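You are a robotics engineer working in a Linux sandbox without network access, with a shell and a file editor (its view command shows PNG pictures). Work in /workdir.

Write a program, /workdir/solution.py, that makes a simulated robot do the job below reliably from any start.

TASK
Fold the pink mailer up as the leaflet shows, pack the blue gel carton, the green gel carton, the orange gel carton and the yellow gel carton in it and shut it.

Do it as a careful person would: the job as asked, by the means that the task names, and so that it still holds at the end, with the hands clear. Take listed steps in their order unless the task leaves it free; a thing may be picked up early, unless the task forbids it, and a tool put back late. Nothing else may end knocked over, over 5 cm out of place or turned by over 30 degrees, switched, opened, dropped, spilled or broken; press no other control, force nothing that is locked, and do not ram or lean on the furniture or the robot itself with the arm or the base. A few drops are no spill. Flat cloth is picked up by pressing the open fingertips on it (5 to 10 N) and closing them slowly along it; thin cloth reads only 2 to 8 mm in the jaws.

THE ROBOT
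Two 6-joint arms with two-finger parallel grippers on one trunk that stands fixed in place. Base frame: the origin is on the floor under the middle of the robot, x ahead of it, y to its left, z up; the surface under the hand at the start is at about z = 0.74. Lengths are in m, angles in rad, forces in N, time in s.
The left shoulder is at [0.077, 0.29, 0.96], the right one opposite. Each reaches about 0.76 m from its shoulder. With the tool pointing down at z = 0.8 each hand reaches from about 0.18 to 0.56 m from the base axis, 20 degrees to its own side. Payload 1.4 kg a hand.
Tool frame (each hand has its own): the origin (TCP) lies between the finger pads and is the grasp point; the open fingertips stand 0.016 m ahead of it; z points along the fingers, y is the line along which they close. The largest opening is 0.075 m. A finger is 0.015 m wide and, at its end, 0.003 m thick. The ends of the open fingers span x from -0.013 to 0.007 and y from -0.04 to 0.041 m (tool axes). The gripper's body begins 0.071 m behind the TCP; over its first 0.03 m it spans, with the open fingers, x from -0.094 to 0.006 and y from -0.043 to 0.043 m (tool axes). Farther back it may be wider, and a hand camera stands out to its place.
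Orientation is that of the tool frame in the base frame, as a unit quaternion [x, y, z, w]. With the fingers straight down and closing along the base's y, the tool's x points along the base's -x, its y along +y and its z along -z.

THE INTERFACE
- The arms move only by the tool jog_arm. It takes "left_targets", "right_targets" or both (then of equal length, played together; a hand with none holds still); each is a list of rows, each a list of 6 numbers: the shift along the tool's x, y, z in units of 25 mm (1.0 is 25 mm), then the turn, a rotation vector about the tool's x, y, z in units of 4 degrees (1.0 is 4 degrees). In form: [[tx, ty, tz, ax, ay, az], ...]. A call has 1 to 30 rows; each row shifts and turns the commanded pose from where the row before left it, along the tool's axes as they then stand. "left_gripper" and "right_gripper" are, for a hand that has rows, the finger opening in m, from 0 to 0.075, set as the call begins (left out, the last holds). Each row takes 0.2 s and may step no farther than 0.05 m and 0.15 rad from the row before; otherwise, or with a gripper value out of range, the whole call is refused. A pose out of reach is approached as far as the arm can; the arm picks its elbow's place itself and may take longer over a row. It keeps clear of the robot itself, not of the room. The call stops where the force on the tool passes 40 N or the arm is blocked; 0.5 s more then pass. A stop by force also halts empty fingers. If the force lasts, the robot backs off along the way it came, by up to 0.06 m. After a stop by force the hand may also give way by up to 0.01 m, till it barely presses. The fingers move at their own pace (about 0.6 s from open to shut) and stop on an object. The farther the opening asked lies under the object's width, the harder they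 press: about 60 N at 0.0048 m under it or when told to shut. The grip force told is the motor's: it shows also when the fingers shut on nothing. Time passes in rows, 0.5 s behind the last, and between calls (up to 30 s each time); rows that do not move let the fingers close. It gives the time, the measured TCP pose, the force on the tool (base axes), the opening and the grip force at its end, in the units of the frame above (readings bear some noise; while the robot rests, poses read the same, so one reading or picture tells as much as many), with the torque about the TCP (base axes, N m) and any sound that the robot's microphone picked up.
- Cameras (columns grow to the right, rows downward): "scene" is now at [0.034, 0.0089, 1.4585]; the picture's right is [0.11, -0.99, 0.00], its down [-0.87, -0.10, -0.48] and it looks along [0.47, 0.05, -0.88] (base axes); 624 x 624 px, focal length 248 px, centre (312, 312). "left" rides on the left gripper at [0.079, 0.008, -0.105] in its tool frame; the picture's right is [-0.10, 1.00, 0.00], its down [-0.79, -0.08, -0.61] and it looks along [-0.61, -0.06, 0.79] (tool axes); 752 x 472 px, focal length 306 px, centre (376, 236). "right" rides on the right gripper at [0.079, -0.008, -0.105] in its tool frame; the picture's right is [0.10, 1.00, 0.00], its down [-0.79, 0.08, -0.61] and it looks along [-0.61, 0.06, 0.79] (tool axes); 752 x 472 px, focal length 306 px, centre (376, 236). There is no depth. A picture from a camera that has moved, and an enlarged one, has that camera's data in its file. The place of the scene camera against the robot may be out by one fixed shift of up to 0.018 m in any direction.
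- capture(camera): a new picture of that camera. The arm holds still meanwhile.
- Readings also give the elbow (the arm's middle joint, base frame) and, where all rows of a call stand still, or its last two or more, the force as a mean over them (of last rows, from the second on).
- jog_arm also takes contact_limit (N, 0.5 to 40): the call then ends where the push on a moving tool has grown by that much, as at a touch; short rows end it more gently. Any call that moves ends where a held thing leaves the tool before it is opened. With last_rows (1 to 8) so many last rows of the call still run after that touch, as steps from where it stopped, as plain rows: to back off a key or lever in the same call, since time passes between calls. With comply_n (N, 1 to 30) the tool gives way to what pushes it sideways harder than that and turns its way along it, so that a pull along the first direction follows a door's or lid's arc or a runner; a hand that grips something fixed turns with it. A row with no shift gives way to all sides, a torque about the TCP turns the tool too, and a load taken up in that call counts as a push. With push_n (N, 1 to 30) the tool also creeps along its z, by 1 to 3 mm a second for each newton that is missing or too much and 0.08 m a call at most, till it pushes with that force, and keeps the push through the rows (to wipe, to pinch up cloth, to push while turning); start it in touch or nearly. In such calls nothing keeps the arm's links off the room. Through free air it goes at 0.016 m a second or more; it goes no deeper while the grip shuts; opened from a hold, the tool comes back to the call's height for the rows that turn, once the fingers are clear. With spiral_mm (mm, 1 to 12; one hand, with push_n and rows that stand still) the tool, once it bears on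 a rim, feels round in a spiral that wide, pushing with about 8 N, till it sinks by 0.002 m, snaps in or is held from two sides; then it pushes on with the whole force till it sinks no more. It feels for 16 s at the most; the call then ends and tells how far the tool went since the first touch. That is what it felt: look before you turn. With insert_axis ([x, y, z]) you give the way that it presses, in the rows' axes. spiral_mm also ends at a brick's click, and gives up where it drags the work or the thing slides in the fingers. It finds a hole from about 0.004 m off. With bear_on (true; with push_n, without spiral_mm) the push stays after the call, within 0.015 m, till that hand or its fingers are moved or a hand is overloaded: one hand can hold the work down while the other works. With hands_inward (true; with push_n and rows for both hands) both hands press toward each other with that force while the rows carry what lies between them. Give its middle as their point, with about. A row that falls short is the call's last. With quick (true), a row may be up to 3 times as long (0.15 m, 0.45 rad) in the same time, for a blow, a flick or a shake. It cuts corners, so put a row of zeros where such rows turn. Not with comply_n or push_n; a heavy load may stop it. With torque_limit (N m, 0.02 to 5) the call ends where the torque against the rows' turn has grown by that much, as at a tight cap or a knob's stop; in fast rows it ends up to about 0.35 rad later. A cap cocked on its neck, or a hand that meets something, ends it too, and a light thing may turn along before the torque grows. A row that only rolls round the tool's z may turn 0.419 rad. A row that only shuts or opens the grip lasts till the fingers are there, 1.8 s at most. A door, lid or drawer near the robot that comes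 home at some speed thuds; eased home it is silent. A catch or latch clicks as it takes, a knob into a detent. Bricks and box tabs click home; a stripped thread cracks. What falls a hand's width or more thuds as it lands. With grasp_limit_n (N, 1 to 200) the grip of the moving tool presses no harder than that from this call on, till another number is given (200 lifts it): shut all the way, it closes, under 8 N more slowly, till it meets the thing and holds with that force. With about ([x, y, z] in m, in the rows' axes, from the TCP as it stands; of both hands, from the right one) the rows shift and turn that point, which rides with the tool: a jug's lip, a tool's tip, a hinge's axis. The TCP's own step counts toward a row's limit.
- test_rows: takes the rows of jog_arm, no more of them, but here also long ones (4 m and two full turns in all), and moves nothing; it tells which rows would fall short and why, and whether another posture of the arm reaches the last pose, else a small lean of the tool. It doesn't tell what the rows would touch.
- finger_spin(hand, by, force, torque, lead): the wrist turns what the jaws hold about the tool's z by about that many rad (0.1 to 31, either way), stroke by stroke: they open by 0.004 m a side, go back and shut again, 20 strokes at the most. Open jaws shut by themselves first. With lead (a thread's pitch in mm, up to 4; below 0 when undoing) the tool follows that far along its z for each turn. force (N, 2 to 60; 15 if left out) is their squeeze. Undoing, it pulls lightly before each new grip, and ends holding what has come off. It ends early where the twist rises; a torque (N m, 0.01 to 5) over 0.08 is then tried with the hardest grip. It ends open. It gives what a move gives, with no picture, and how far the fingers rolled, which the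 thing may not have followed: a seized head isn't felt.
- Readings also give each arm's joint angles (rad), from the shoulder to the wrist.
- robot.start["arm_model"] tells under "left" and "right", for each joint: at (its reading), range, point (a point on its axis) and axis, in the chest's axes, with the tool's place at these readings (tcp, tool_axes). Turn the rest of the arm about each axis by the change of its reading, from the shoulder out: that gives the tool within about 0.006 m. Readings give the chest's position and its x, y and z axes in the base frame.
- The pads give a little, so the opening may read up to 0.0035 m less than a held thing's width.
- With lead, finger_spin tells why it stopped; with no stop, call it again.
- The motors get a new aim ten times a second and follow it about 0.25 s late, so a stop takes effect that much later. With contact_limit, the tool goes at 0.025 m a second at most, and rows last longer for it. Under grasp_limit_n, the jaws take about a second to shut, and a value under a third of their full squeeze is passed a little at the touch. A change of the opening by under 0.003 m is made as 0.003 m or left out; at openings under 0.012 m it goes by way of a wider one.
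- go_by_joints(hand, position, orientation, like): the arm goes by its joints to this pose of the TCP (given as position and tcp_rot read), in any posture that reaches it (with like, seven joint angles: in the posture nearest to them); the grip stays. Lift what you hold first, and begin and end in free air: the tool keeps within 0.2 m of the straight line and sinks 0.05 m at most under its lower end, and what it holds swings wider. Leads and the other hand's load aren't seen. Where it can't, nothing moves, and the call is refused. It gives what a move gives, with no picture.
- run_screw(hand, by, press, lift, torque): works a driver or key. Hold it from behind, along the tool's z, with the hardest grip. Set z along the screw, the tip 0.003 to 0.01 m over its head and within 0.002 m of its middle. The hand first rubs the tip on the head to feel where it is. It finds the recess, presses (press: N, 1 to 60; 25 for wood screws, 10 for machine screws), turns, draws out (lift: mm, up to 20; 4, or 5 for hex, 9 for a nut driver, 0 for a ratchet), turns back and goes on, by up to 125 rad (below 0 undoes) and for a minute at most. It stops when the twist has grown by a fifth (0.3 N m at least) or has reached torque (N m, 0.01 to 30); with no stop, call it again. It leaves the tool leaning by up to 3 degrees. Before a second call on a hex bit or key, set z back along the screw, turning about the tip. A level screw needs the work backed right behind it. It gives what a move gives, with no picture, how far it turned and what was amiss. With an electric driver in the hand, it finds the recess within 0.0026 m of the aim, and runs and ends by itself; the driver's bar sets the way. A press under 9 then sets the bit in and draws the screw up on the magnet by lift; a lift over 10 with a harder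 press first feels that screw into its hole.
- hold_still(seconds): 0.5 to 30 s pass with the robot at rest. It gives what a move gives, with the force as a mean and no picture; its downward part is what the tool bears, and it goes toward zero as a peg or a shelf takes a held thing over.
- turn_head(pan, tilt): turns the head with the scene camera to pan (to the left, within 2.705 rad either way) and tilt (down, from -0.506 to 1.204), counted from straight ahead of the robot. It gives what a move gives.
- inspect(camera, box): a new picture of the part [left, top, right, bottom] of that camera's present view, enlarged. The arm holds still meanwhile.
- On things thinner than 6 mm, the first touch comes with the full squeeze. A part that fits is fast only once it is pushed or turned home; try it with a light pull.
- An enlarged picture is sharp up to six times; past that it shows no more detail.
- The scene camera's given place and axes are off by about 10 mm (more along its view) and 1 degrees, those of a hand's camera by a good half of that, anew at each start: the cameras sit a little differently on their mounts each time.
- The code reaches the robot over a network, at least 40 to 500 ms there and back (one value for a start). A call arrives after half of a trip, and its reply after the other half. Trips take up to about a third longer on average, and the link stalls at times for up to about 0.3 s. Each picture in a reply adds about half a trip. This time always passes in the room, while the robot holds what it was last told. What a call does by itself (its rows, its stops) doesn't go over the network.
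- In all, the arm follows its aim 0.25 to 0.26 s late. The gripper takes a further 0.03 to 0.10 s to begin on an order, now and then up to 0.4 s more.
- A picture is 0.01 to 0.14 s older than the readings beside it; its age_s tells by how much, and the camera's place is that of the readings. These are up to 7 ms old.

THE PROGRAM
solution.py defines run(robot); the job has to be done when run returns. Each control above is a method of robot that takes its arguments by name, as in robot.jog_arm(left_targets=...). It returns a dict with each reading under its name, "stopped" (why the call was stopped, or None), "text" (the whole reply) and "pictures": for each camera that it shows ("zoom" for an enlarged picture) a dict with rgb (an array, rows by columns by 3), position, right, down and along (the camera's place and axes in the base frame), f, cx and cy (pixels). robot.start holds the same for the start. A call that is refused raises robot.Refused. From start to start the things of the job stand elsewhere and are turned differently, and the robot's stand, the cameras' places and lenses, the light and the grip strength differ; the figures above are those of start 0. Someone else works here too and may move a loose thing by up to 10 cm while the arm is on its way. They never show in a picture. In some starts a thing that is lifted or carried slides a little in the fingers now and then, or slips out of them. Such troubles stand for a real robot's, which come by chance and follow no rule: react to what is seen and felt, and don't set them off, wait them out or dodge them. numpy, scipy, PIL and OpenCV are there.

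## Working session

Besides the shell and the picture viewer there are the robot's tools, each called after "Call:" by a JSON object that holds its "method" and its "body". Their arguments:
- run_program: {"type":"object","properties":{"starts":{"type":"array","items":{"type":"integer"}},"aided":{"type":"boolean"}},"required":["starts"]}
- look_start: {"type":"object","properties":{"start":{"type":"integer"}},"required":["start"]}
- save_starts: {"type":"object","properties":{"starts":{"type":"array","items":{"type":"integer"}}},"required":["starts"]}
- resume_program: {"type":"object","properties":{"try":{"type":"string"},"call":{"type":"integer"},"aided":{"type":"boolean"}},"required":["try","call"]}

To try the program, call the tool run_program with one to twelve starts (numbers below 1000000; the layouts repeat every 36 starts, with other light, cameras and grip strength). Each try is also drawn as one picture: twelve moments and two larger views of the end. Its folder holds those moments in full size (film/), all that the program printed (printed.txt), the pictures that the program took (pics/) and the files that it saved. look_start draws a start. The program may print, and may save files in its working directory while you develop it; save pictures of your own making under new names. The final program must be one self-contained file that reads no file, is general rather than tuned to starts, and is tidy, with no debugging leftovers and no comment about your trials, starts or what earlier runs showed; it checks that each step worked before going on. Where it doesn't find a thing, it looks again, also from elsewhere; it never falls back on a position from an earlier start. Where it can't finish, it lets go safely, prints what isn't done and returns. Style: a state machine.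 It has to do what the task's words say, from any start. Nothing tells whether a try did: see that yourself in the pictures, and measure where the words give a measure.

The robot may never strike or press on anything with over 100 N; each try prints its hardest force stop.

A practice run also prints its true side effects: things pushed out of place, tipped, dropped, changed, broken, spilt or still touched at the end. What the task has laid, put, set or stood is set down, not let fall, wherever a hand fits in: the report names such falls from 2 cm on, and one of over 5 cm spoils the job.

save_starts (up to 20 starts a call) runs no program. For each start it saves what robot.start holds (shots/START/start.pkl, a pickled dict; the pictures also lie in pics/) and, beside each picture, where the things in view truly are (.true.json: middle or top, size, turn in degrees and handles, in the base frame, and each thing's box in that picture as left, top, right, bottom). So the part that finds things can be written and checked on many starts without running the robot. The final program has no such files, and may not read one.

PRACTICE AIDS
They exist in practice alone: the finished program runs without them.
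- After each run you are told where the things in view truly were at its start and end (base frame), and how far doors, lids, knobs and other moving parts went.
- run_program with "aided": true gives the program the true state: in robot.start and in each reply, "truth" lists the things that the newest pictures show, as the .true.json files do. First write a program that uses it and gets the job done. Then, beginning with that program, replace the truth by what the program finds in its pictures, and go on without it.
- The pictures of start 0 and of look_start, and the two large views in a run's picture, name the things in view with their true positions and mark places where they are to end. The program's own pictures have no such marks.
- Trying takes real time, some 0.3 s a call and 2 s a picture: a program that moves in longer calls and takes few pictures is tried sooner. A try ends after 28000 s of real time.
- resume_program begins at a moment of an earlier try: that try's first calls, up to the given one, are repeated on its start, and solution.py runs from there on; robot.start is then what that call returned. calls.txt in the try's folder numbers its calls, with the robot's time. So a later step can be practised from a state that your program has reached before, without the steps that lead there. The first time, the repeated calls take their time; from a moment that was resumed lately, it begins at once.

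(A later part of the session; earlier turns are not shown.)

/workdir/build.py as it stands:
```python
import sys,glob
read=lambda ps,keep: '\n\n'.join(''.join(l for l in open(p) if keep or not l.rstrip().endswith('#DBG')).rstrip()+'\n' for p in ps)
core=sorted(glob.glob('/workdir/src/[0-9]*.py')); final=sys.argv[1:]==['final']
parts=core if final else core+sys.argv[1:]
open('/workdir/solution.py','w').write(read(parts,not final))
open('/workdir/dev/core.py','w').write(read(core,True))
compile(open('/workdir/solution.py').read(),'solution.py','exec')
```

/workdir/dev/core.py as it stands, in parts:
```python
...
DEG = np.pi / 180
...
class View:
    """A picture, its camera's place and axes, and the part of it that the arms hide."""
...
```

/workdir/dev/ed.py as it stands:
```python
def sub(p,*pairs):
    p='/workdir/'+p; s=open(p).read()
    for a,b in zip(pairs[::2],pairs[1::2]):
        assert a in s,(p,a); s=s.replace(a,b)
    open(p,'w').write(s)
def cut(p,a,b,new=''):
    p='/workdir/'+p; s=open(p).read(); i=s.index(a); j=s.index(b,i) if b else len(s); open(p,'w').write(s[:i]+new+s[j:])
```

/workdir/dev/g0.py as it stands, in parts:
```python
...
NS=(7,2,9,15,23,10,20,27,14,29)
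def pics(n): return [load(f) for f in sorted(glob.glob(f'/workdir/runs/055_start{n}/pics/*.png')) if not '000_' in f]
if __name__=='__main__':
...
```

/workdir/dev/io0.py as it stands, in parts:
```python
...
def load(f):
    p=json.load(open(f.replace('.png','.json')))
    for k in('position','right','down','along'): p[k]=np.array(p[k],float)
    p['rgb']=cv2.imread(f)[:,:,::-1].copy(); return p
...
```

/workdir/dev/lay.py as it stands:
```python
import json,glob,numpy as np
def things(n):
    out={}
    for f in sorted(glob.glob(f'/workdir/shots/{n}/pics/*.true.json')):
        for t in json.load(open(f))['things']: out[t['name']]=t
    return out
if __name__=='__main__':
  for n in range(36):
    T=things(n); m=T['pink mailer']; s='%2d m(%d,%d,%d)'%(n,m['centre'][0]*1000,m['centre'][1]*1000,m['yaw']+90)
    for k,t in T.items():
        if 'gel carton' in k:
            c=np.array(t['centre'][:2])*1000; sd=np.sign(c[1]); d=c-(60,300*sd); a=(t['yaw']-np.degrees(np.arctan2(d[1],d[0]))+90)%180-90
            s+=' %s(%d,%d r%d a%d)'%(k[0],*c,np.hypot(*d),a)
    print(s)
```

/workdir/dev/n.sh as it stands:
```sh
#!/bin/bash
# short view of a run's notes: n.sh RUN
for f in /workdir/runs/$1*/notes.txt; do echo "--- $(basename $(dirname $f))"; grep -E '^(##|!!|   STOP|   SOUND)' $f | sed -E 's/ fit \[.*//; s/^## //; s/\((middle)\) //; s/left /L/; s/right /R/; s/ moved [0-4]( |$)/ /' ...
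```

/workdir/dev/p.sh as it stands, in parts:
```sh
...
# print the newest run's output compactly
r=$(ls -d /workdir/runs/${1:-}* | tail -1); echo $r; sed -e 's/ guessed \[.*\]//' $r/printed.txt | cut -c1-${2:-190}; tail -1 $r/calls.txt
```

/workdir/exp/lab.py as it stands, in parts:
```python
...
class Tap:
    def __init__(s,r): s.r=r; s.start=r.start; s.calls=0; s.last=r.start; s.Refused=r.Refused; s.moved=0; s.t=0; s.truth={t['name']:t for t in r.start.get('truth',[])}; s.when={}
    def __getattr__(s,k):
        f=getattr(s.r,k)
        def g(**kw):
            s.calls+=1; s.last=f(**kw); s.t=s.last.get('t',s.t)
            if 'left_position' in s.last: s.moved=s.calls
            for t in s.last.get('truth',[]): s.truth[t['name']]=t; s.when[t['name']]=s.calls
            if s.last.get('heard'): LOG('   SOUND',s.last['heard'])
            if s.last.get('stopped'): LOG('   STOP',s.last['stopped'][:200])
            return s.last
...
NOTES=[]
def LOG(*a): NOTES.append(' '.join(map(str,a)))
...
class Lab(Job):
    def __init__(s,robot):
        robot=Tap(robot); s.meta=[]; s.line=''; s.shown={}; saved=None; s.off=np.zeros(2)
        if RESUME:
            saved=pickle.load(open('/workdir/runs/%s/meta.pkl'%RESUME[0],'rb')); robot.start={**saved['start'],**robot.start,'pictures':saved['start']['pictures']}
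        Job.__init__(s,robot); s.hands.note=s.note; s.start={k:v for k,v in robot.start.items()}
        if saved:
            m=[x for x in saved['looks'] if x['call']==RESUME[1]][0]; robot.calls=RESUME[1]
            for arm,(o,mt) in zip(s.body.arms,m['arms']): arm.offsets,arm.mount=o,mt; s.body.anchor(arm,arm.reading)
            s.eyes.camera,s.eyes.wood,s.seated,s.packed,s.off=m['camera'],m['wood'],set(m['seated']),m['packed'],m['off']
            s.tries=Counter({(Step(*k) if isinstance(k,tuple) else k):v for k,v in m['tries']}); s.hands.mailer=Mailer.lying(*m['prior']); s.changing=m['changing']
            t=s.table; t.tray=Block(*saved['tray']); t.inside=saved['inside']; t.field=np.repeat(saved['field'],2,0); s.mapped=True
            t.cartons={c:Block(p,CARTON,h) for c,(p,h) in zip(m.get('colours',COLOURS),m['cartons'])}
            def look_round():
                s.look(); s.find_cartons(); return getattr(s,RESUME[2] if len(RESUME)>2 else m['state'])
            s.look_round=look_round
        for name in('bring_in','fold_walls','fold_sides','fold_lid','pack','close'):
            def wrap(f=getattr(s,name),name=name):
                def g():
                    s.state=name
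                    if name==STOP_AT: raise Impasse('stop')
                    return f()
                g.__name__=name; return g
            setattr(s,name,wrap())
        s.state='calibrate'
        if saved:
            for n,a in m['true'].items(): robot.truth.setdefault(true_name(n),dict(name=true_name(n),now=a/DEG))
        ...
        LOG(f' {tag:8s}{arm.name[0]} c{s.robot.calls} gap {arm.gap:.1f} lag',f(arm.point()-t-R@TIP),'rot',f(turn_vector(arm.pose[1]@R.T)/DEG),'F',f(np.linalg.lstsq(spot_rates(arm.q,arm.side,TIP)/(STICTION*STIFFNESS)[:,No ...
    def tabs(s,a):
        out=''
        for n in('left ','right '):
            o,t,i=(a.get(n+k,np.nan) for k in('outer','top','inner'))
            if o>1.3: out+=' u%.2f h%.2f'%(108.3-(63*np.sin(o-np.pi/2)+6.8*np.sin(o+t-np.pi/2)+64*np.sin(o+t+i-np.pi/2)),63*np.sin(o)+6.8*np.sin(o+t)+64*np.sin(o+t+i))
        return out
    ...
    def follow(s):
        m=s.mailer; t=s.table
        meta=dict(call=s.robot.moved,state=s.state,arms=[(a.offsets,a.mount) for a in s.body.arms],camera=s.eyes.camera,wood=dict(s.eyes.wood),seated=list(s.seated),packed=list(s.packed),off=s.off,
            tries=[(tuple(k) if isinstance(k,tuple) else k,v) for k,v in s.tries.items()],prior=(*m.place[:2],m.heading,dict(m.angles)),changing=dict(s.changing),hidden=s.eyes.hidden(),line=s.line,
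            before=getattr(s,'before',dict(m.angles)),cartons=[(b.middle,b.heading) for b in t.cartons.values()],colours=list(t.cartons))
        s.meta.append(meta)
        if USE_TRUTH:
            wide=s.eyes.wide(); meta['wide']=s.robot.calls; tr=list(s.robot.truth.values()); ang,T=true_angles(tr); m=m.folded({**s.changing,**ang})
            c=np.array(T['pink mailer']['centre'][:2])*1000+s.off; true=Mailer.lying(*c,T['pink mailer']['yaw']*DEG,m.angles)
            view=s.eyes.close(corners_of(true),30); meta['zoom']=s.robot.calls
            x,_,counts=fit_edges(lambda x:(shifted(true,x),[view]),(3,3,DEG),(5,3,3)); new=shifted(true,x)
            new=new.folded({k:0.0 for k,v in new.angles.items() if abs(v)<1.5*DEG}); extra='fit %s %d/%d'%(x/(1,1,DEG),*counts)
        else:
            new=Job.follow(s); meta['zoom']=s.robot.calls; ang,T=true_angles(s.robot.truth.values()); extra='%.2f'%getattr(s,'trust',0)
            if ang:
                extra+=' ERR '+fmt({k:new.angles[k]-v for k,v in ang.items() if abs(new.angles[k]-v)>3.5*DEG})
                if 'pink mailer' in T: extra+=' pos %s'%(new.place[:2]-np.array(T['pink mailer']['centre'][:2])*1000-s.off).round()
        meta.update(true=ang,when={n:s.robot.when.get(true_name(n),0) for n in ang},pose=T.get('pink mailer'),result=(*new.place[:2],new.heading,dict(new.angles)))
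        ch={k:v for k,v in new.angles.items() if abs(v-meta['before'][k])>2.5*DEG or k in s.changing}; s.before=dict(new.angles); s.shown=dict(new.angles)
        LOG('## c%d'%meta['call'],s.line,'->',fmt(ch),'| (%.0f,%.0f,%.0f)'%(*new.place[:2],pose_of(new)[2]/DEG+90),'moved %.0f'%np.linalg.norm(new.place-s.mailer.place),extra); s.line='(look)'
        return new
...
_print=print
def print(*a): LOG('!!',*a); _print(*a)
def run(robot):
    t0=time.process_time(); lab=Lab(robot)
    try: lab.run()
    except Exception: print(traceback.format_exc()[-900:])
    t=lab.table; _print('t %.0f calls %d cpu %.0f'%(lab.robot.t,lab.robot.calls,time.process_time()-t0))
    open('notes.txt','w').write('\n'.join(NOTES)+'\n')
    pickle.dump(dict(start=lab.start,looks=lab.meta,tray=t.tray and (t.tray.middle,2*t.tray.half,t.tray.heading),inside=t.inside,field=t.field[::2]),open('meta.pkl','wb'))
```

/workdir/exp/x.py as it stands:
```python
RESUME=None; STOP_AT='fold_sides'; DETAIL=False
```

```bash
cd /workdir && export OMP_NUM_THREADS=1 && python3 - <<'E'
import sys; sys.path.insert(0,'/workdir/dev')
from ed import *
sub('exp/lab.py',"s.when={}\n","s.when={}; s.pics=[]\n",
"            if s.last.get('heard')","            if k in('capture','inspect'): s.pics=s.pics[-5:]+list(s.last['pictures'].values())\n            if s.last.get('heard')",
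"        s.meta.append(meta)\n","        s.meta.append(meta); s.robot.pics=[]\n",
"        meta.update(true=ang,","        meta['pics']=[{**p,'rgb':cv2.imencode('.png',np.asarray(p['rgb'],'u1'))[1].tobytes()} for p in s.robot.pics]; s.dump()\n        meta.update(true=ang,",
"""    t=lab.table; _print('t %.0f calls %d cpu %.0f'%(lab.robot.t,lab.robot.calls,time.process_time()-t0))
    open('notes.txt','w').write('\\n'.join(NOTES)+'\\n')
""","""    import resource
    t=lab.table; _print('t %.0f cpu %.0f mem %.0f'%(lab.robot.t,time.process_time()-t0,resource.getrusage(0).ru_maxrss/1e3)); lab.dump()
""","    def tabs(s,a):","    def dump(s): open('notes.txt','w').write('\\n'.join(NOTES)+'\\n')\n    def tabs(s,a):",
"def print(*a): LOG('!!',*a); _print(*a)","def print(*a):\n    LOG('!!',*a)\n    if not a[0].startswith('Trouble'): _print(*a)")
E
python3 build.py exp/lab.py exp/x.py; cd dev; (timeout 1500 python3 s3.py "[0,4,20,22,25,28]" > /tmp/s3.log 2>&1 &)
```

```text
(no output)
```

Call:
{"method": "run_program", "body": {"starts": [2,15,31,20,12], "aided": true}}

```text
start 2: the program ran to its end; ended at 582 s after 276 calls; force stops 0; side effects: none; picture: runs/077_start2/film.png
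truly, at the start (base frame, m): pink mailer middle [0.293, -0.092, 0.741], turned -86.0 degrees; blue gel carton middle [0.495, -0.426, 0.766], turned -168.0 degrees; pink mailer inside top [0.297, -0.091, 0.743], turned -86.0 degrees; green gel carton middle [0.506, -0.495, 0.766], turned -173.0 degrees; orange gel carton middle [0.518, -0.564, 0.766], turned -170.0 degrees; yellow gel carton middle [0.529, -0.633, 0.766], turned -174.0 degrees; pink mailer left outer wall middle [0.283, 0.048, 0.741], turned to 0.0 degrees (shut 90.0, open 0.0); pink mailer left wall top middle [0.28, 0.083, 0.741], turned to 0.0 degrees (shut 90.0, open 0.0); pink mailer left front ear middle [0.187, 0.036, 0.741], turned to -0.0 degrees (shut 90.0, open 0.0); pink mailer left back ear middle [0.38, 0.05, 0.741], turned to 0.0 degrees (shut 90.0, open 0.0); pink mailer left inner wall middle [0.277, 0.117, 0.741], turned to 0.0 degrees (shut 90.0, open 0.0); pink mailer front wall middle [0.196, -0.099, 0.741], turned to 0.0 degrees (shut 90.0, open 0.0); pink mailer back wall middle [0.391, -0.084, 0.741], turned to -0.0 degrees (shut 90.0, open 0.0); pink mailer left lid wing middle [0.48, 0.043, 0.741], turned to 0.0 degrees (shut 90.0, open 0.0); pink mailer lid middle [0.487, -0.077, 0.741], turned to 0.0 degrees (shut 90.0, open 0.0); pink mailer right outer wall middle [0.304, -0.231, 0.741], turned to 0.0 degrees (shut 90.0, open 0.0)
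truly, at the end (base frame, m): pink mailer middle [0.364, 0.046, 0.741], turned -94.0 degrees; blue gel carton middle [0.495, -0.426, 0.766], turned -168.0 degrees; pink mailer inside top [0.368, 0.045, 0.743], turned -94.0 degrees; green gel carton middle [0.506, -0.495, 0.766], turned -173.0 degrees; orange gel carton middle [0.518, -0.564, 0.766], turned -170.0 degrees; yellow gel carton middle [0.529, -0.633, 0.766], turned -174.0 degrees; pink mailer left front ear middle [0.301, 0.185, 0.771], turned to -1.2 degrees (shut 90.0, open 0.0); pink mailer left inner wall middle [0.378, 0.254, 0.742], turned to 0.4 degrees (shut 90.0, open 0.0); pink mailer left wall top middle [0.375, 0.22, 0.742], turned to 0.4 degrees (shut 90.0, open 0.0); pink mailer left outer wall middle [0.373, 0.185, 0.742], turned to 0.3 degrees (shut 90.0, open 0.0)
truly, parts that move: pink mailer left outer wall turns from 90 (shut) to 0 (open) degrees: 0 at the start, -1.4 to 0.8 on the way, 0.3 at the end; pink mailer left wall top turns from 90 (shut) to 0 (open) degrees: 0 at the start, 0 to 0.5 on the way, 0.4 at the end; pink mailer left front ear turns from 90 (shut) to 0 (open) degrees: -0 at the start, -6.4 to -0 on the way, -1.2 at the end; pink mailer left back ear turns from 90 (shut) to 0 (open) degrees: 0 at the start, 0 to 0.7 on the way, 0.7 at the end; pink mailer left inner wall turns from 90 (shut) to 0 (open) degrees: 0 at the start, 0 to 0.5 on the way, 0.4 at the end; pink mailer front wall turns from 90 (shut) to 0 (open) degrees: 0 at the start, 0 to 138.9 on the way, 81.4 at the end; pink mailer back wall turns from 90 (shut) to 0 (open) degrees: -0 at the start, -0.1 to 136.5 on the way, 77.5 at the end; pink mailer left lid wing turns from 90 (shut) to 0 (open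) degrees: 0 at the start, 0 to 0.6 on the way, 0.6 at the end
Not done: stopped in fold_sides; the mailer is not shut; cartons not packed: blue, green, orange, yellow.
t 582 cpu 27 mem 624

start 15: the program ran to its end; ended at 677 s after 320 calls; force stops 0; side effects: none; picture: runs/077_start15/film.png
truly, at the start (base frame, m): pink mailer middle [0.351, 0.223, 0.741], turned -74.0 degrees; blue gel carton middle [0.557, 0.03, 0.766], turned -136.0 degrees; pink mailer inside top [0.355, 0.224, 0.743], turned -74.0 degrees; green gel carton middle [0.604, -0.022, 0.766], turned -141.0 degrees; orange gel carton middle [0.65, -0.075, 0.766], turned -138.0 degrees; yellow gel carton middle [0.697, -0.127, 0.766], turned -142.0 degrees; pink mailer front wall middle [0.257, 0.195, 0.741], turned to 0.0 degrees (shut 90.0, open 0.0); pink mailer back wall middle [0.445, 0.251, 0.741], turned to -0.0 degrees (shut 90.0, open 0.0); pink mailer left outer wall middle [0.311, 0.357, 0.741], turned to 0.0 degrees (shut 90.0, open 0.0); pink mailer left front ear middle [0.22, 0.325, 0.741], turned to -0.0 degrees (shut 90.0, open 0.0); pink mailer right outer wall middle [0.391, 0.089, 0.741], turned to 0.0 degrees (shut 90.0, open 0.0); pink mailer right front ear middle [0.296, 0.066, 0.741], turned to -0.0 degrees (shut 90.0, open 0.0); pink mailer left wall top middle [0.301, 0.391, 0.741], turned to 0.0 degrees (shut 90.0, open 0.0); pink mailer left back ear middle [0.405, 0.38, 0.741], turned to 0.0 degrees (shut 90.0, open 0.0); pink mailer right wall top middle [0.401, 0.055, 0.741], turned to 0.0 degrees (shut 90.0, open 0.0); pink mailer right back ear middle [0.482, 0.121, 0.741], turned to 0.0 degrees (shut 90.0, open 0.0)
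truly, at the end (base frame, m): pink mailer middle [0.373, 0.062, 0.741], turned -91.0 degrees; blue gel carton middle [0.558, 0.03, 0.766], turned -135.0 degrees; pink mailer inside top [0.377, 0.062, 0.743], turned -91.0 degrees; green gel carton middle [0.604, -0.022, 0.766], turned -141.0 degrees; orange gel carton middle [0.65, -0.075, 0.766], turned -138.0 degrees; yellow gel carton middle [0.697, -0.127, 0.766], turned -142.0 degrees; teal face towel middle [0.181, 0.703, 0.762], its own corners [[0.196, 0.82, 0.745], [0.204, 0.686, 0.743], [0.249, 0.725, 0.753], [0.032, 0.713, 0.743]], 24% lying open; pink mailer left front ear middle [0.301, 0.198, 0.771], turned to 1.2 degrees (shut 90.0, open 0.0); pink mailer left inner wall middle [0.375, 0.271, 0.743], turned to 0.8 degrees (shut 90.0, open 0.0); pink mailer left wall top middle [0.375, 0.237, 0.742], turned to 0.7 degrees (shut 90.0, open 0.0)
truly, parts that move: pink mailer front wall turns from 90 (shut) to 0 (open) degrees: 0 at the start, 0 to 138.5 on the way, 76.4 at the end; pink mailer back wall turns from 90 (shut) to 0 (open) degrees: -0 at the start, -0 to 136 on the way, 76.9 at the end; pink mailer left outer wall turns from 90 (shut) to 0 (open) degrees: 0 at the start, 0 to 0 on the way, 0 at the end; pink mailer left front ear turns from 90 (shut) to 0 (open) degrees: -0 at the start, -5.7 to 1.2 on the way, 1.2 at the end; pink mailer right outer wall turns from 90 (shut) to 0 (open) degrees: 0 at the start, 0 to 2.1 on the way, 0.8 at the end; pink mailer right front ear turns from 90 (shut) to 0 (open) degrees: -0 at the start, -5.7 to -0 on the way, -1.1 at the end; pink mailer left wall top turns from 90 (shut) to 0 (open) degrees: 0 at the start, 0 to 0.7 on the way, 0.7 at the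 end; pink mailer left back ear turns from 90 (shut) to 0 (open) degrees: 0 at the start, 0 to 50.4 on the way, 19 at the end
Not done: stopped in fold_sides; the mailer is not shut; cartons not packed: blue, green, orange, yellow.
t 676 cpu 46 mem 628

start 31: the program ran to its end; ended at 597 s after 272 calls; force stops 0; side effects: none; picture: runs/077_start31/film.png
truly, at the start (base frame, m): pink mailer middle [0.378, 0.004, 0.741], turned -79.0 degrees; blue gel carton middle [0.527, -0.514, 0.766], turned 33.0 degrees; pink mailer inside top [0.382, 0.005, 0.743], turned -79.0 degrees; green gel carton middle [0.491, -0.453, 0.766], turned 28.0 degrees; orange gel carton middle [0.456, -0.393, 0.766], turned 31.0 degrees; yellow gel carton middle [0.421, -0.332, 0.766], turned 27.0 degrees; pink mailer front wall middle [0.282, -0.014, 0.741], turned to 0.0 degrees (shut 90.0, open 0.0); pink mailer left front ear middle [0.258, 0.118, 0.741], turned to -0.0 degrees (shut 90.0, open 0.0); pink mailer right front ear middle [0.308, -0.146, 0.741], turned to -0.0 degrees (shut 90.0, open 0.0); pink mailer left outer wall middle [0.352, 0.142, 0.741], turned to 0.0 degrees (shut 90.0, open 0.0); pink mailer right outer wall middle [0.404, -0.134, 0.741], turned to 0.0 degrees (shut 90.0, open 0.0); pink mailer left wall top middle [0.345, 0.176, 0.741], turned to 0.0 degrees (shut 90.0, open 0.0); pink mailer back wall middle [0.474, 0.022, 0.741], turned to -0.0 degrees (shut 90.0, open 0.0); pink mailer right wall top middle [0.41, -0.168, 0.741], turned to 0.0 degrees (shut 90.0, open 0.0); pink mailer left inner wall middle [0.339, 0.21, 0.741], turned to 0.0 degrees (shut 90.0, open 0.0); pink mailer right inner wall middle [0.417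, -0.201, 0.741], turned to 0.0 degrees (shut 90.0, open 0.0)
truly, at the end (base frame, m): pink mailer middle [0.393, 0.061, 0.741], turned -102.0 degrees; blue gel carton middle [0.527, -0.514, 0.766], turned 33.0 degrees; pink mailer inside top [0.397, 0.06, 0.743], turned -102.0 degrees; green gel carton middle [0.491, -0.453, 0.766], turned 28.0 degrees; orange gel carton middle [0.456, -0.393, 0.766], turned 31.0 degrees; yellow gel carton middle [0.421, -0.332, 0.766], turned 27.0 degrees; carton board middle [0.474, -0.423, 0.744], turned 30.0 degrees; pink mailer left front ear middle [0.35, 0.207, 0.771], turned to -1.2 degrees (shut 90.0, open 0.0); pink mailer left inner wall middle [0.436, 0.266, 0.743], turned to 1.2 degrees (shut 90.0, open 0.0)
truly, parts that move: pink mailer front wall turns from 90 (shut) to 0 (open) degrees: 0 at the start, 0 to 139.1 on the way, 81.1 at the end; pink mailer left front ear turns from 90 (shut) to 0 (open) degrees: -0 at the start, -6.7 to -0 on the way, -1.2 at the end; pink mailer right front ear turns from 90 (shut) to 0 (open) degrees: -0 at the start, -6.7 to -0 on the way, -1.1 at the end; pink mailer left outer wall turns from 90 (shut) to 0 (open) degrees: 0 at the start, -1.2 to 0.3 on the way, 0.2 at the end; pink mailer right outer wall turns from 90 (shut) to 0 (open) degrees: 0 at the start, 0 to 2.1 on the way, 0.7 at the end; pink mailer left wall top turns from 90 (shut) to 0 (open) degrees: 0 at the start, 0 to 0.4 on the way, 0.3 at the end; pink mailer back wall turns from 90 (shut) to 0 (open) degrees: -0 at the start, -0.1 to 137.9 on the way, 78.6 at the end; pink mailer right wall top turns from 90 (shut) to 0 (open) degrees: 0 at the start, 0 to 0.7 on the way, 0.7 at the end
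Not done: stopped in fold_sides; the mailer is not shut; cartons not packed: blue, green, orange, yellow.
t 597 cpu 45 mem 624

start 20: the program ran to its end; ended at 646 s after 254 calls; force stops 0; side effects: none; picture: runs/077_start20/film.png
truly, at the start (base frame, m): pink mailer middle [0.332, 0.195, 0.741], turned -46.0 degrees; blue gel carton middle [0.739, 0.064, 0.766], turned 126.0 degrees; pink mailer inside top [0.335, 0.198, 0.743], turned -46.0 degrees; green gel carton middle [0.68, 0.026, 0.766], turned 121.0 degrees; orange gel carton middle [0.622, -0.012, 0.766], turned 124.0 degrees; yellow gel carton middle [0.563, -0.05, 0.766], turned 120.0 degrees; pink mailer back wall middle [0.402, 0.264, 0.741], turned to -0.0 degrees (shut 90.0, open 0.0); pink mailer left back ear middle [0.307, 0.36, 0.741], turned to 0.0 degrees (shut 90.0, open 0.0); pink mailer left outer wall middle [0.234, 0.296, 0.741], turned to 0.0 degrees (shut 90.0, open 0.0); pink mailer left wall top middle [0.21, 0.321, 0.741], turned to 0.0 degrees (shut 90.0, open 0.0); pink mailer lid middle [0.471, 0.331, 0.741], turned to 0.0 degrees (shut 90.0, open 0.0); pink mailer front wall middle [0.262, 0.127, 0.741], turned to 0.0 degrees (shut 90.0, open 0.0); pink mailer left lid wing middle [0.389, 0.418, 0.741], turned to 0.0 degrees (shut 90.0, open 0.0); pink mailer left front ear middle [0.169, 0.225, 0.741], turned to -0.0 degrees (shut 90.0, open 0.0); pink mailer right back ear middle [0.495, 0.166, 0.741], turned to 0.0 degrees (shut 90.0, open 0.0); pink mailer left inner wall middle [0.186, 0.346, 0.741], turned to 0.0 degrees (shut 90.0, open 0.0)
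truly, at the end (base frame, m): pink mailer middle [0.376, 0.076, 0.741], turned -100.0 degrees; blue gel carton middle [0.739, 0.064, 0.766], turned 126.0 degrees; pink mailer inside top [0.38, 0.075, 0.743], turned -100.0 degrees; green gel carton middle [0.68, 0.026, 0.766], turned 121.0 degrees; orange gel carton middle [0.622, -0.012, 0.766], turned 124.0 degrees; yellow gel carton middle [0.563, -0.05, 0.766], turned 120.0 degrees; teal face towel middle [0.181, 0.703, 0.762], its own corners [[0.196, 0.82, 0.745], [0.204, 0.686, 0.743], [0.249, 0.725, 0.753], [0.032, 0.713, 0.743]], 24% lying open; pink mailer left front ear middle [0.328, 0.221, 0.771], turned to -1.2 degrees (shut 90.0, open 0.0); pink mailer left inner wall middle [0.411, 0.282, 0.743], turned to 0.5 degrees (shut 90.0, open 0.0)
truly, parts that move: pink mailer back wall turns from 90 (shut) to 0 (open) degrees: -0 at the start, -0 to 137.3 on the way, 78.1 at the end; pink mailer left back ear turns from 90 (shut) to 0 (open) degrees: 0 at the start, -1 to 50.3 on the way, 9.2 at the end; pink mailer left outer wall turns from 90 (shut) to 0 (open) degrees: 0 at the start, 0 to 0 on the way, -0 at the end; pink mailer left wall top turns from 90 (shut) to 0 (open) degrees: 0 at the start, 0 to 0 on the way, 0 at the end; pink mailer lid turns from 90 (shut) to 0 (open) degrees: 0 at the start, -0.4 to 0.3 on the way, -0.3 at the end; pink mailer front wall turns from 90 (shut) to 0 (open) degrees: 0 at the start, 0 to 138.3 on the way, 81 at the end; pink mailer left lid wing turns from 90 (shut) to 0 (open) degrees: 0 at the start, 0 to 0.1 on the way, 0.1 at the end; pink mailer left front ear turns from 90 (shut) to 0 (open) degrees: -0 at the start, -5.4 to -0 on the way, -1.2 at the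 end
Not done: stopped in fold_sides; the mailer is not shut; cartons not packed: blue, green, orange, yellow.
t 644 cpu 16 mem 624

start 12: the program ran to its end; ended at 633 s after 278 calls; force stops 0; side effects: none; picture: runs/077_start12/film.png
truly, at the start (base frame, m): pink mailer middle [0.347, 0.083, 0.741], turned -59.0 degrees; blue gel carton middle [0.571, -0.142, 0.766], turned -30.0 degrees; pink mailer inside top [0.35, 0.085, 0.743], turned -59.0 degrees; green gel carton middle [0.609, -0.083, 0.766], turned -35.0 degrees; orange gel carton middle [0.648, -0.025, 0.766], turned -32.0 degrees; yellow gel carton middle [0.686, 0.034, 0.766], turned -36.0 degrees; pink mailer left back ear middle [0.361, 0.248, 0.741], turned to 0.0 degrees (shut 90.0, open 0.0); pink mailer left outer wall middle [0.275, 0.204, 0.741], turned to 0.0 degrees (shut 90.0, open 0.0); pink mailer back wall middle [0.431, 0.133, 0.741], turned to -0.0 degrees (shut 90.0, open 0.0); pink mailer right front ear middle [0.332, -0.082, 0.741], turned to -0.0 degrees (shut 90.0, open 0.0); pink mailer left wall top middle [0.258, 0.234, 0.741], turned to 0.0 degrees (shut 90.0, open 0.0); pink mailer right inner wall middle [0.453, -0.097, 0.741], turned to 0.0 degrees (shut 90.0, open 0.0); pink mailer right wall top middle [0.435, -0.068, 0.741], turned to 0.0 degrees (shut 90.0, open 0.0); pink mailer left inner wall middle [0.24, 0.263, 0.741], turned to 0.0 degrees (shut 90.0, open 0.0); pink mailer left lid wing middle [0.454, 0.286, 0.741], turned to 0.0 degrees (shut 90.0, open 0.0); pink mailer right outer wall middle [0.418, -0.038, 0.741], turned to 0.0 degrees (shut 90.0, open 0.0)
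truly, at the end (base frame, m): pink mailer middle [0.316, 0.103, 0.741], turned -72.0 degrees; blue gel carton middle [0.571, -0.142, 0.766], turned -30.0 degrees; pink mailer inside top [0.32, 0.105, 0.743], turned -72.0 degrees; green gel carton middle [0.609, -0.083, 0.766], turned -35.0 degrees; orange gel carton middle [0.648, -0.025, 0.766], turned -32.0 degrees; yellow gel carton middle [0.686, 0.034, 0.766], turned -36.0 degrees; teal face towel middle [0.217, 0.597, 0.762], its own corners [[0.231, 0.714, 0.745], [0.24, 0.58, 0.743], [0.285, 0.619, 0.753], [0.067, 0.607, 0.743]], 24% lying open; pink mailer left inner wall middle [0.251, 0.302, 0.742], turned to 0.0 degrees (shut 90.0, open 0.0); pink mailer left wall top middle [0.261, 0.269, 0.742], turned to 0.0 degrees (shut 90.0, open 0.0); pink mailer left lid wing middle [0.364, 0.246, 0.869], turned to 0.5 degrees (shut 90.0, open 0.0); pink mailer left front ear middle [0.205, 0.209, 0.771], turned to -1.1 degrees (shut 90.0, open 0.0); pink mailer left outer wall middle [0.272, 0.236, 0.742], turned to 0.5 degrees (shut 90.0, open 0.0); pink mailer left back ear middle [0.344, 0.254, 0.771], turned to -3.2 degrees (shut 90.0, open 0.0)
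truly, parts that move: pink mailer left back ear turns from 90 (shut) to 0 (open) degrees: 0 at the start, -18.8 to 50.7 on the way, -3.2 at the end; pink mailer left outer wall turns from 90 (shut) to 0 (open) degrees: 0 at the start, -1.2 to 1.5 on the way, 0.5 at the end; pink mailer back wall turns from 90 (shut) to 0 (open) degrees: -0 at the start, -0.1 to 138.7 on the way, 79.3 at the end; pink mailer right front ear turns from 90 (shut) to 0 (open) degrees: -0 at the start, -5.4 to -0 on the way, -1.2 at the end; pink mailer left wall top turns from 90 (shut) to 0 (open) degrees: 0 at the start, 0 to 0 on the way, 0 at the end; pink mailer right inner wall turns from 90 (shut) to 0 (open) degrees: 0 at the start, 0 to 0.2 on the way, 0.2 at the end; pink mailer right wall top turns from 90 (shut) to 0 (open) degrees: 0 at the start, 0 to 0.8 on the way, 0.7 at the end; pink mailer left inner wall turns from 90 (shut) to 0 (open) degrees: 0 at the start, 0 to 0 on the way, 0 at the end
Not done: stopped in fold_sides; the mailer is not shut; cartons not packed: blue, green, orange, yellow.
t 632 cpu 44 mem 627
```

```bash
cd /workdir; cat /tmp/s3.log; dev/n.sh 077 | uniq | cut -c1-110
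```

```text
0 pabR0.0 pagR0.0 paoR0.0 payR0.3 close 0.0 cpu 1
4 febL0.2(380,280) pabL0.0 fegR0.1(420,-160) pagL0.0 feoR0.2(420,-160) paoL0.0 puyR0.7(729,-144) feyR0.1(420,-160) payL0.0 close 0.0 cpu 78
20 paoL0.1 feyR0.2(500,-160) payR0.0 fegL0.2(380,280) pagL0.0 pubL0.7(713,100) febL0.2(380,280) pabL0.0 close 0.0 cpu 73
22 pabR0.3 fegR0.1(420,-160) pagL0.0 feoR0.3(460,-160) paoR0.0 puyR1.5(733,-202) puyR0.4(692,-221) puyR0.2(652,-241) feyR0.2(500,-200) payR0.1 close 0.0 cpu 71
25 >(360,40,10)0.6 payR0.0 feoL0.2(380,280) paoL0.0 fegL0.2(380,280) pagL0.0 FAIL [[746.0, 43.0]] close 0.0 cpu 69
28 febR0.1(340,-160) pabL0.1 pagR0.2 raoR0.5(616,-173) feoR0.1(340,-160) paoL0.0 FAIL [[702.0, -264.0]] close 0.0 cpu 79
--- 077_start12
c79 drag to [361. 140.  30.] L 0.0 ->  | (356,119,30) moved 21
c165 pry front L 0.3 -> F=23 | (356,118,30) 
c184 fold front L 0.2 -> F=82 | (358,118,30) 
c207 pry ear (Lback ear) L 0.2 -> LBE=26 | (358,119,30) 
c226 drag to [320. 100.  20.] L 0.0 ->  | (323,102,20) 
c257 raise back (Lback ear) LR 0.2 -> B=29 LBE=21 | (322,102,21) 
c276 fold back (Lback ear) L 0.2 -> B=79 LBE=-3 | (315,100,17) moved 7
!! Trouble in fold_sides: stop
!! Not done: stopped in fold_sides; the mailer is not shut; cartons not packed: blue, green, orange, yellow.
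--- 077_start15
c81 drag to [266. 305.  37.] L 0.1 ->  | (290,302,35) moved 24
c102 drag to [335. 218.  49.] L 0.0 ->  | (314,245,47) moved 35
c183 pry front L 0.3 -> F=23 | (316,245,47) 
c202 drag to [340. 240.  50.] L 0.0 ->  | (335,237,50) moved 6
c221 fold front L 0.0 -> F=82 | (338,239,50) 
c244 pry ear (Lback ear) L 0.2 -> LBE=26 | (339,238,50) 
c277 raise back (Lback ear) LR 0.5 -> B=29 LBE=19 | (339,240,50) 
c297 drag to [380.  60.   0.] L 0.0 -> F=76 | (385,61,0) moved 5
c318 fold back (Rback ear) R 0.1 -> B=77 RBE=0 | (386,63,-1) 
!! Trouble in fold_sides: stop
!! Not done: stopped in fold_sides; the mailer is not shut; cartons not packed: blue, green, orange, yellow.
--- 077_start2
c78 drag to [361.  17.  20.] L 0.1 ->  | (358,4,20) moved 13
c162 pry front L 0.3 -> F=23 | (360,5,20) 
c182 fold front L 0.0 -> F=82 | (363,4,20) 
c204 pry ear (Rback ear) R 0.2 -> RBE=27 | (363,4,20) 
c224 drag to [360.  60.   0.] L 0.0 ->  | (361,57,-0) 
c255 raise back (Rback ear) RL 0.1 -> B=28 RBE=21 | (361,60,0) 
c274 fold back (Rback ear) R 0.1 -> B=78 RBE=-2 | (363,60,-2) 
!! Trouble in fold_sides: stop
!! Not done: stopped in fold_sides; the mailer is not shut; cartons not packed: blue, green, orange, yellow.
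--- 077_start20
c139 pry front L 0.3 -> F=23 | (342,182,42) 
c158 fold front L 0.0 -> F=82 | (347,185,42) moved 6
c181 pry ear (Lback ear) L 0.2 -> LBE=26 | (347,186,41) 
c213 raise back (Lback ear) LR 0.3 -> B=29 LBE=9 | (348,186,41) 
c231 drag to [380.  60. -10.] L 0.0 ->  | (381,59,-10) 
c252 fold back (Rback ear) R 0.1 -> B=78 RBE=-2 Rw=-10 | (381,62,-12) 
!! Trouble in fold_sides: stop
!! Not done: stopped in fold_sides; the mailer is not shut; cartons not packed: blue, green, orange, yellow.
--- 077_start31
c74 drag to [357.  82.  20.] L 0.0 ->  | (370,69,22) moved 18
c158 pry front L 0.3 -> F=23 | (369,69,22) 
c178 fold front L 0.0 -> F=82 | (372,67,22) 
c201 pry ear (Lback ear) L 0.3 -> LBE=25 | (372,67,21) 
c221 drag to [360.  40.   0.] L 0.0 ->  | (362,40,-0) 
c250 raise back (Lback ear) LR 0.2 -> B=29 LBE=27 | (361,41,1) 
c270 fold back (Rback ear) R 0.2 -> B=79 RBE=-2 | (384,56,-13) moved 27
!! Trouble in fold_sides: stop
!! Not done: stopped in fold_sides; the mailer is not shut; cartons not packed: blue, green, orange, yellow.
```

```bash
cd /workdir
cat dev/io0.py dev/v1.py | head -30; cat > dev/ds.py <<'E'
"dataset of looks"
import sys,pickle,glob,os,json,time
sys.path.insert(0,'/workdir/dev')
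from core import *
from io0 import load
np.set_printoptions(suppress=True,precision=1,linewidth=200)
def short(k): return k.replace('left ','L').replace('right ','R').replace(' ear','E').replace('front','F').replace('back','B').replace('outer','o').replace('inner','i').replace('top','t').replace('wing','w')
def fmt(a): return ' '.join('%s=%.0f'%(short(k),v/DEG) for k,v in a.items())
def looks(pat):
    for run in sorted(glob.glob('/workdir/runs/%s*'%pat)):
        if not os.path.exists(run+'/meta.pkl'): continue
        M=pickle.load(open(run+'/meta.pkl','rb')); L=M['looks']; last=None
        calls=[int(l.split()[0]) for l in open(run+'/calls.txt') if l.split()[3] in('capture','inspect')]
        fs=sorted((f for f in glob.glob(run+'/pics/*.png') if '/000_' not in f),key=lambda f:int(os.path.basename(f).split('_')[0]))
        files=dict(zip(calls[::-1],fs[::-1]))
        for l in L:
            if l['call']==last or 'result' not in l: continue
            last=l['call']; l['run']=os.path.basename(run).replace('_start','s'); l['M']=M
            l['load']=(lambda l=l:[{**p,'rgb':cv2.imdecode(np.frombuffer(p['rgb'],'u1'),1)} for p in l['pics']]) if 'pics' in l else (lambda l=l:[load(files[l[k]]) for k in('wide','zoom')])
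            yield l
def views(l):
    return [View(p,l['camera'],l['hidden']) for p in l['load']()]
def get(pat,call): return [l for l in looks(pat) if l['call']==call][0]
E
cd dev; python3 - <<'E'
from ds import *
for pat in('061','073','074','075','077'):
    L=list(looks(pat)); print(pat,len(L),[l['call'] for l in L][:40] if pat in('061','075') else '')
ims=[]
for pat,c in(('077_start2',274),('077_start15',318),('077_start31',270),('075_start0',618),('061',608),('074',1098)):
    l=[x for x in looks(pat) if x['call']==c][0]; p=l['load']()[1]; print(p['rgb'].shape,p['f']); ims.append(cv2.resize(p['rgb'][:,:,::-1],(520,520),interpolation=cv2.INTER_AREA))
cv2.imwrite('/workdir/pics/a.png',np.vstack([np.hstack(ims[:3]),np.hstack(ims[3:])]))
E
```

```text
import json,glob,numpy as np,cv2
def load(f):
    p=json.load(open(f.replace('.png','.json')))
    for k in('position','right','down','along'): p[k]=np.array(p[k],float)
    p['rgb']=cv2.imread(f)[:,:,::-1].copy(); return p
def run(n): return sorted(glob.glob(f'/workdir/runs/{n}*'))[-1]
import sys,pickle,time; sys.path.insert(0,'/workdir/dev')
from core import *
from lay import things
np.set_printoptions(suppress=True,precision=1,linewidth=200)
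class R: pass
def startview(n):
    r=R(); r.start=pickle.load(open(f'/workdir/shots/{n}/start.pkl','rb')); b=Body(r)
    p=r.start['pictures']['scene']; balls=np.vstack([a.balls() for a in b.arms])+(0,0,0,12)
    return View(p,camera_of(p),balls),b
if __name__=='__main__':
  print(len(EDGE_PANEL),EDGE_IS_CUT.sum())
  for n in range(36):
    v,b=startview(n); t=time.time()
    m,s=search_mailer(v,Mailer.lying(400,0,0),np.arange(0,360,4)*DEG); T=things(n)['pink mailer']
    v2,cov,c=fit_camera(m,v,20,.05,(10,8,6,4,3,3))
    print(n,'%.2f'%s,m.place[:2]-np.array(T['centre'][:2])*1000,'%.0f'%((m.heading/DEG-T['yaw']+180)%360-180),np.array(c),v2.place-v.place,'%.1fs'%(time.time()-t),end=' | ' if n%2==0 else '\n')
061 22 [141, 161, 181, 200, 223, 243, 264, 287, 307, 330, 354, 397, 442, 488, 538, 588, 608, 675, 714, 754, 794, 834]
073 6 
074 14 
075 43 [76, 159, 178, 194, 216, 231, 254, 273, 282, 297, 310, 325, 340, 357, 377, 398, 422, 441, 485, 528, 572, 618, 667, 686, 831, 877, 896, 942, 977, 1022, 1067, 1096, 1129, 77, 97, 117, 137, 156, 74, 93]
077 36 
(624, 624, 3) 856.0
(624, 624, 3) 861.8
(624, 624, 3) 911.9
(624, 624, 3) 863.4
(624, 624, 3) 986.5
(624, 624, 3) 1454.7
```

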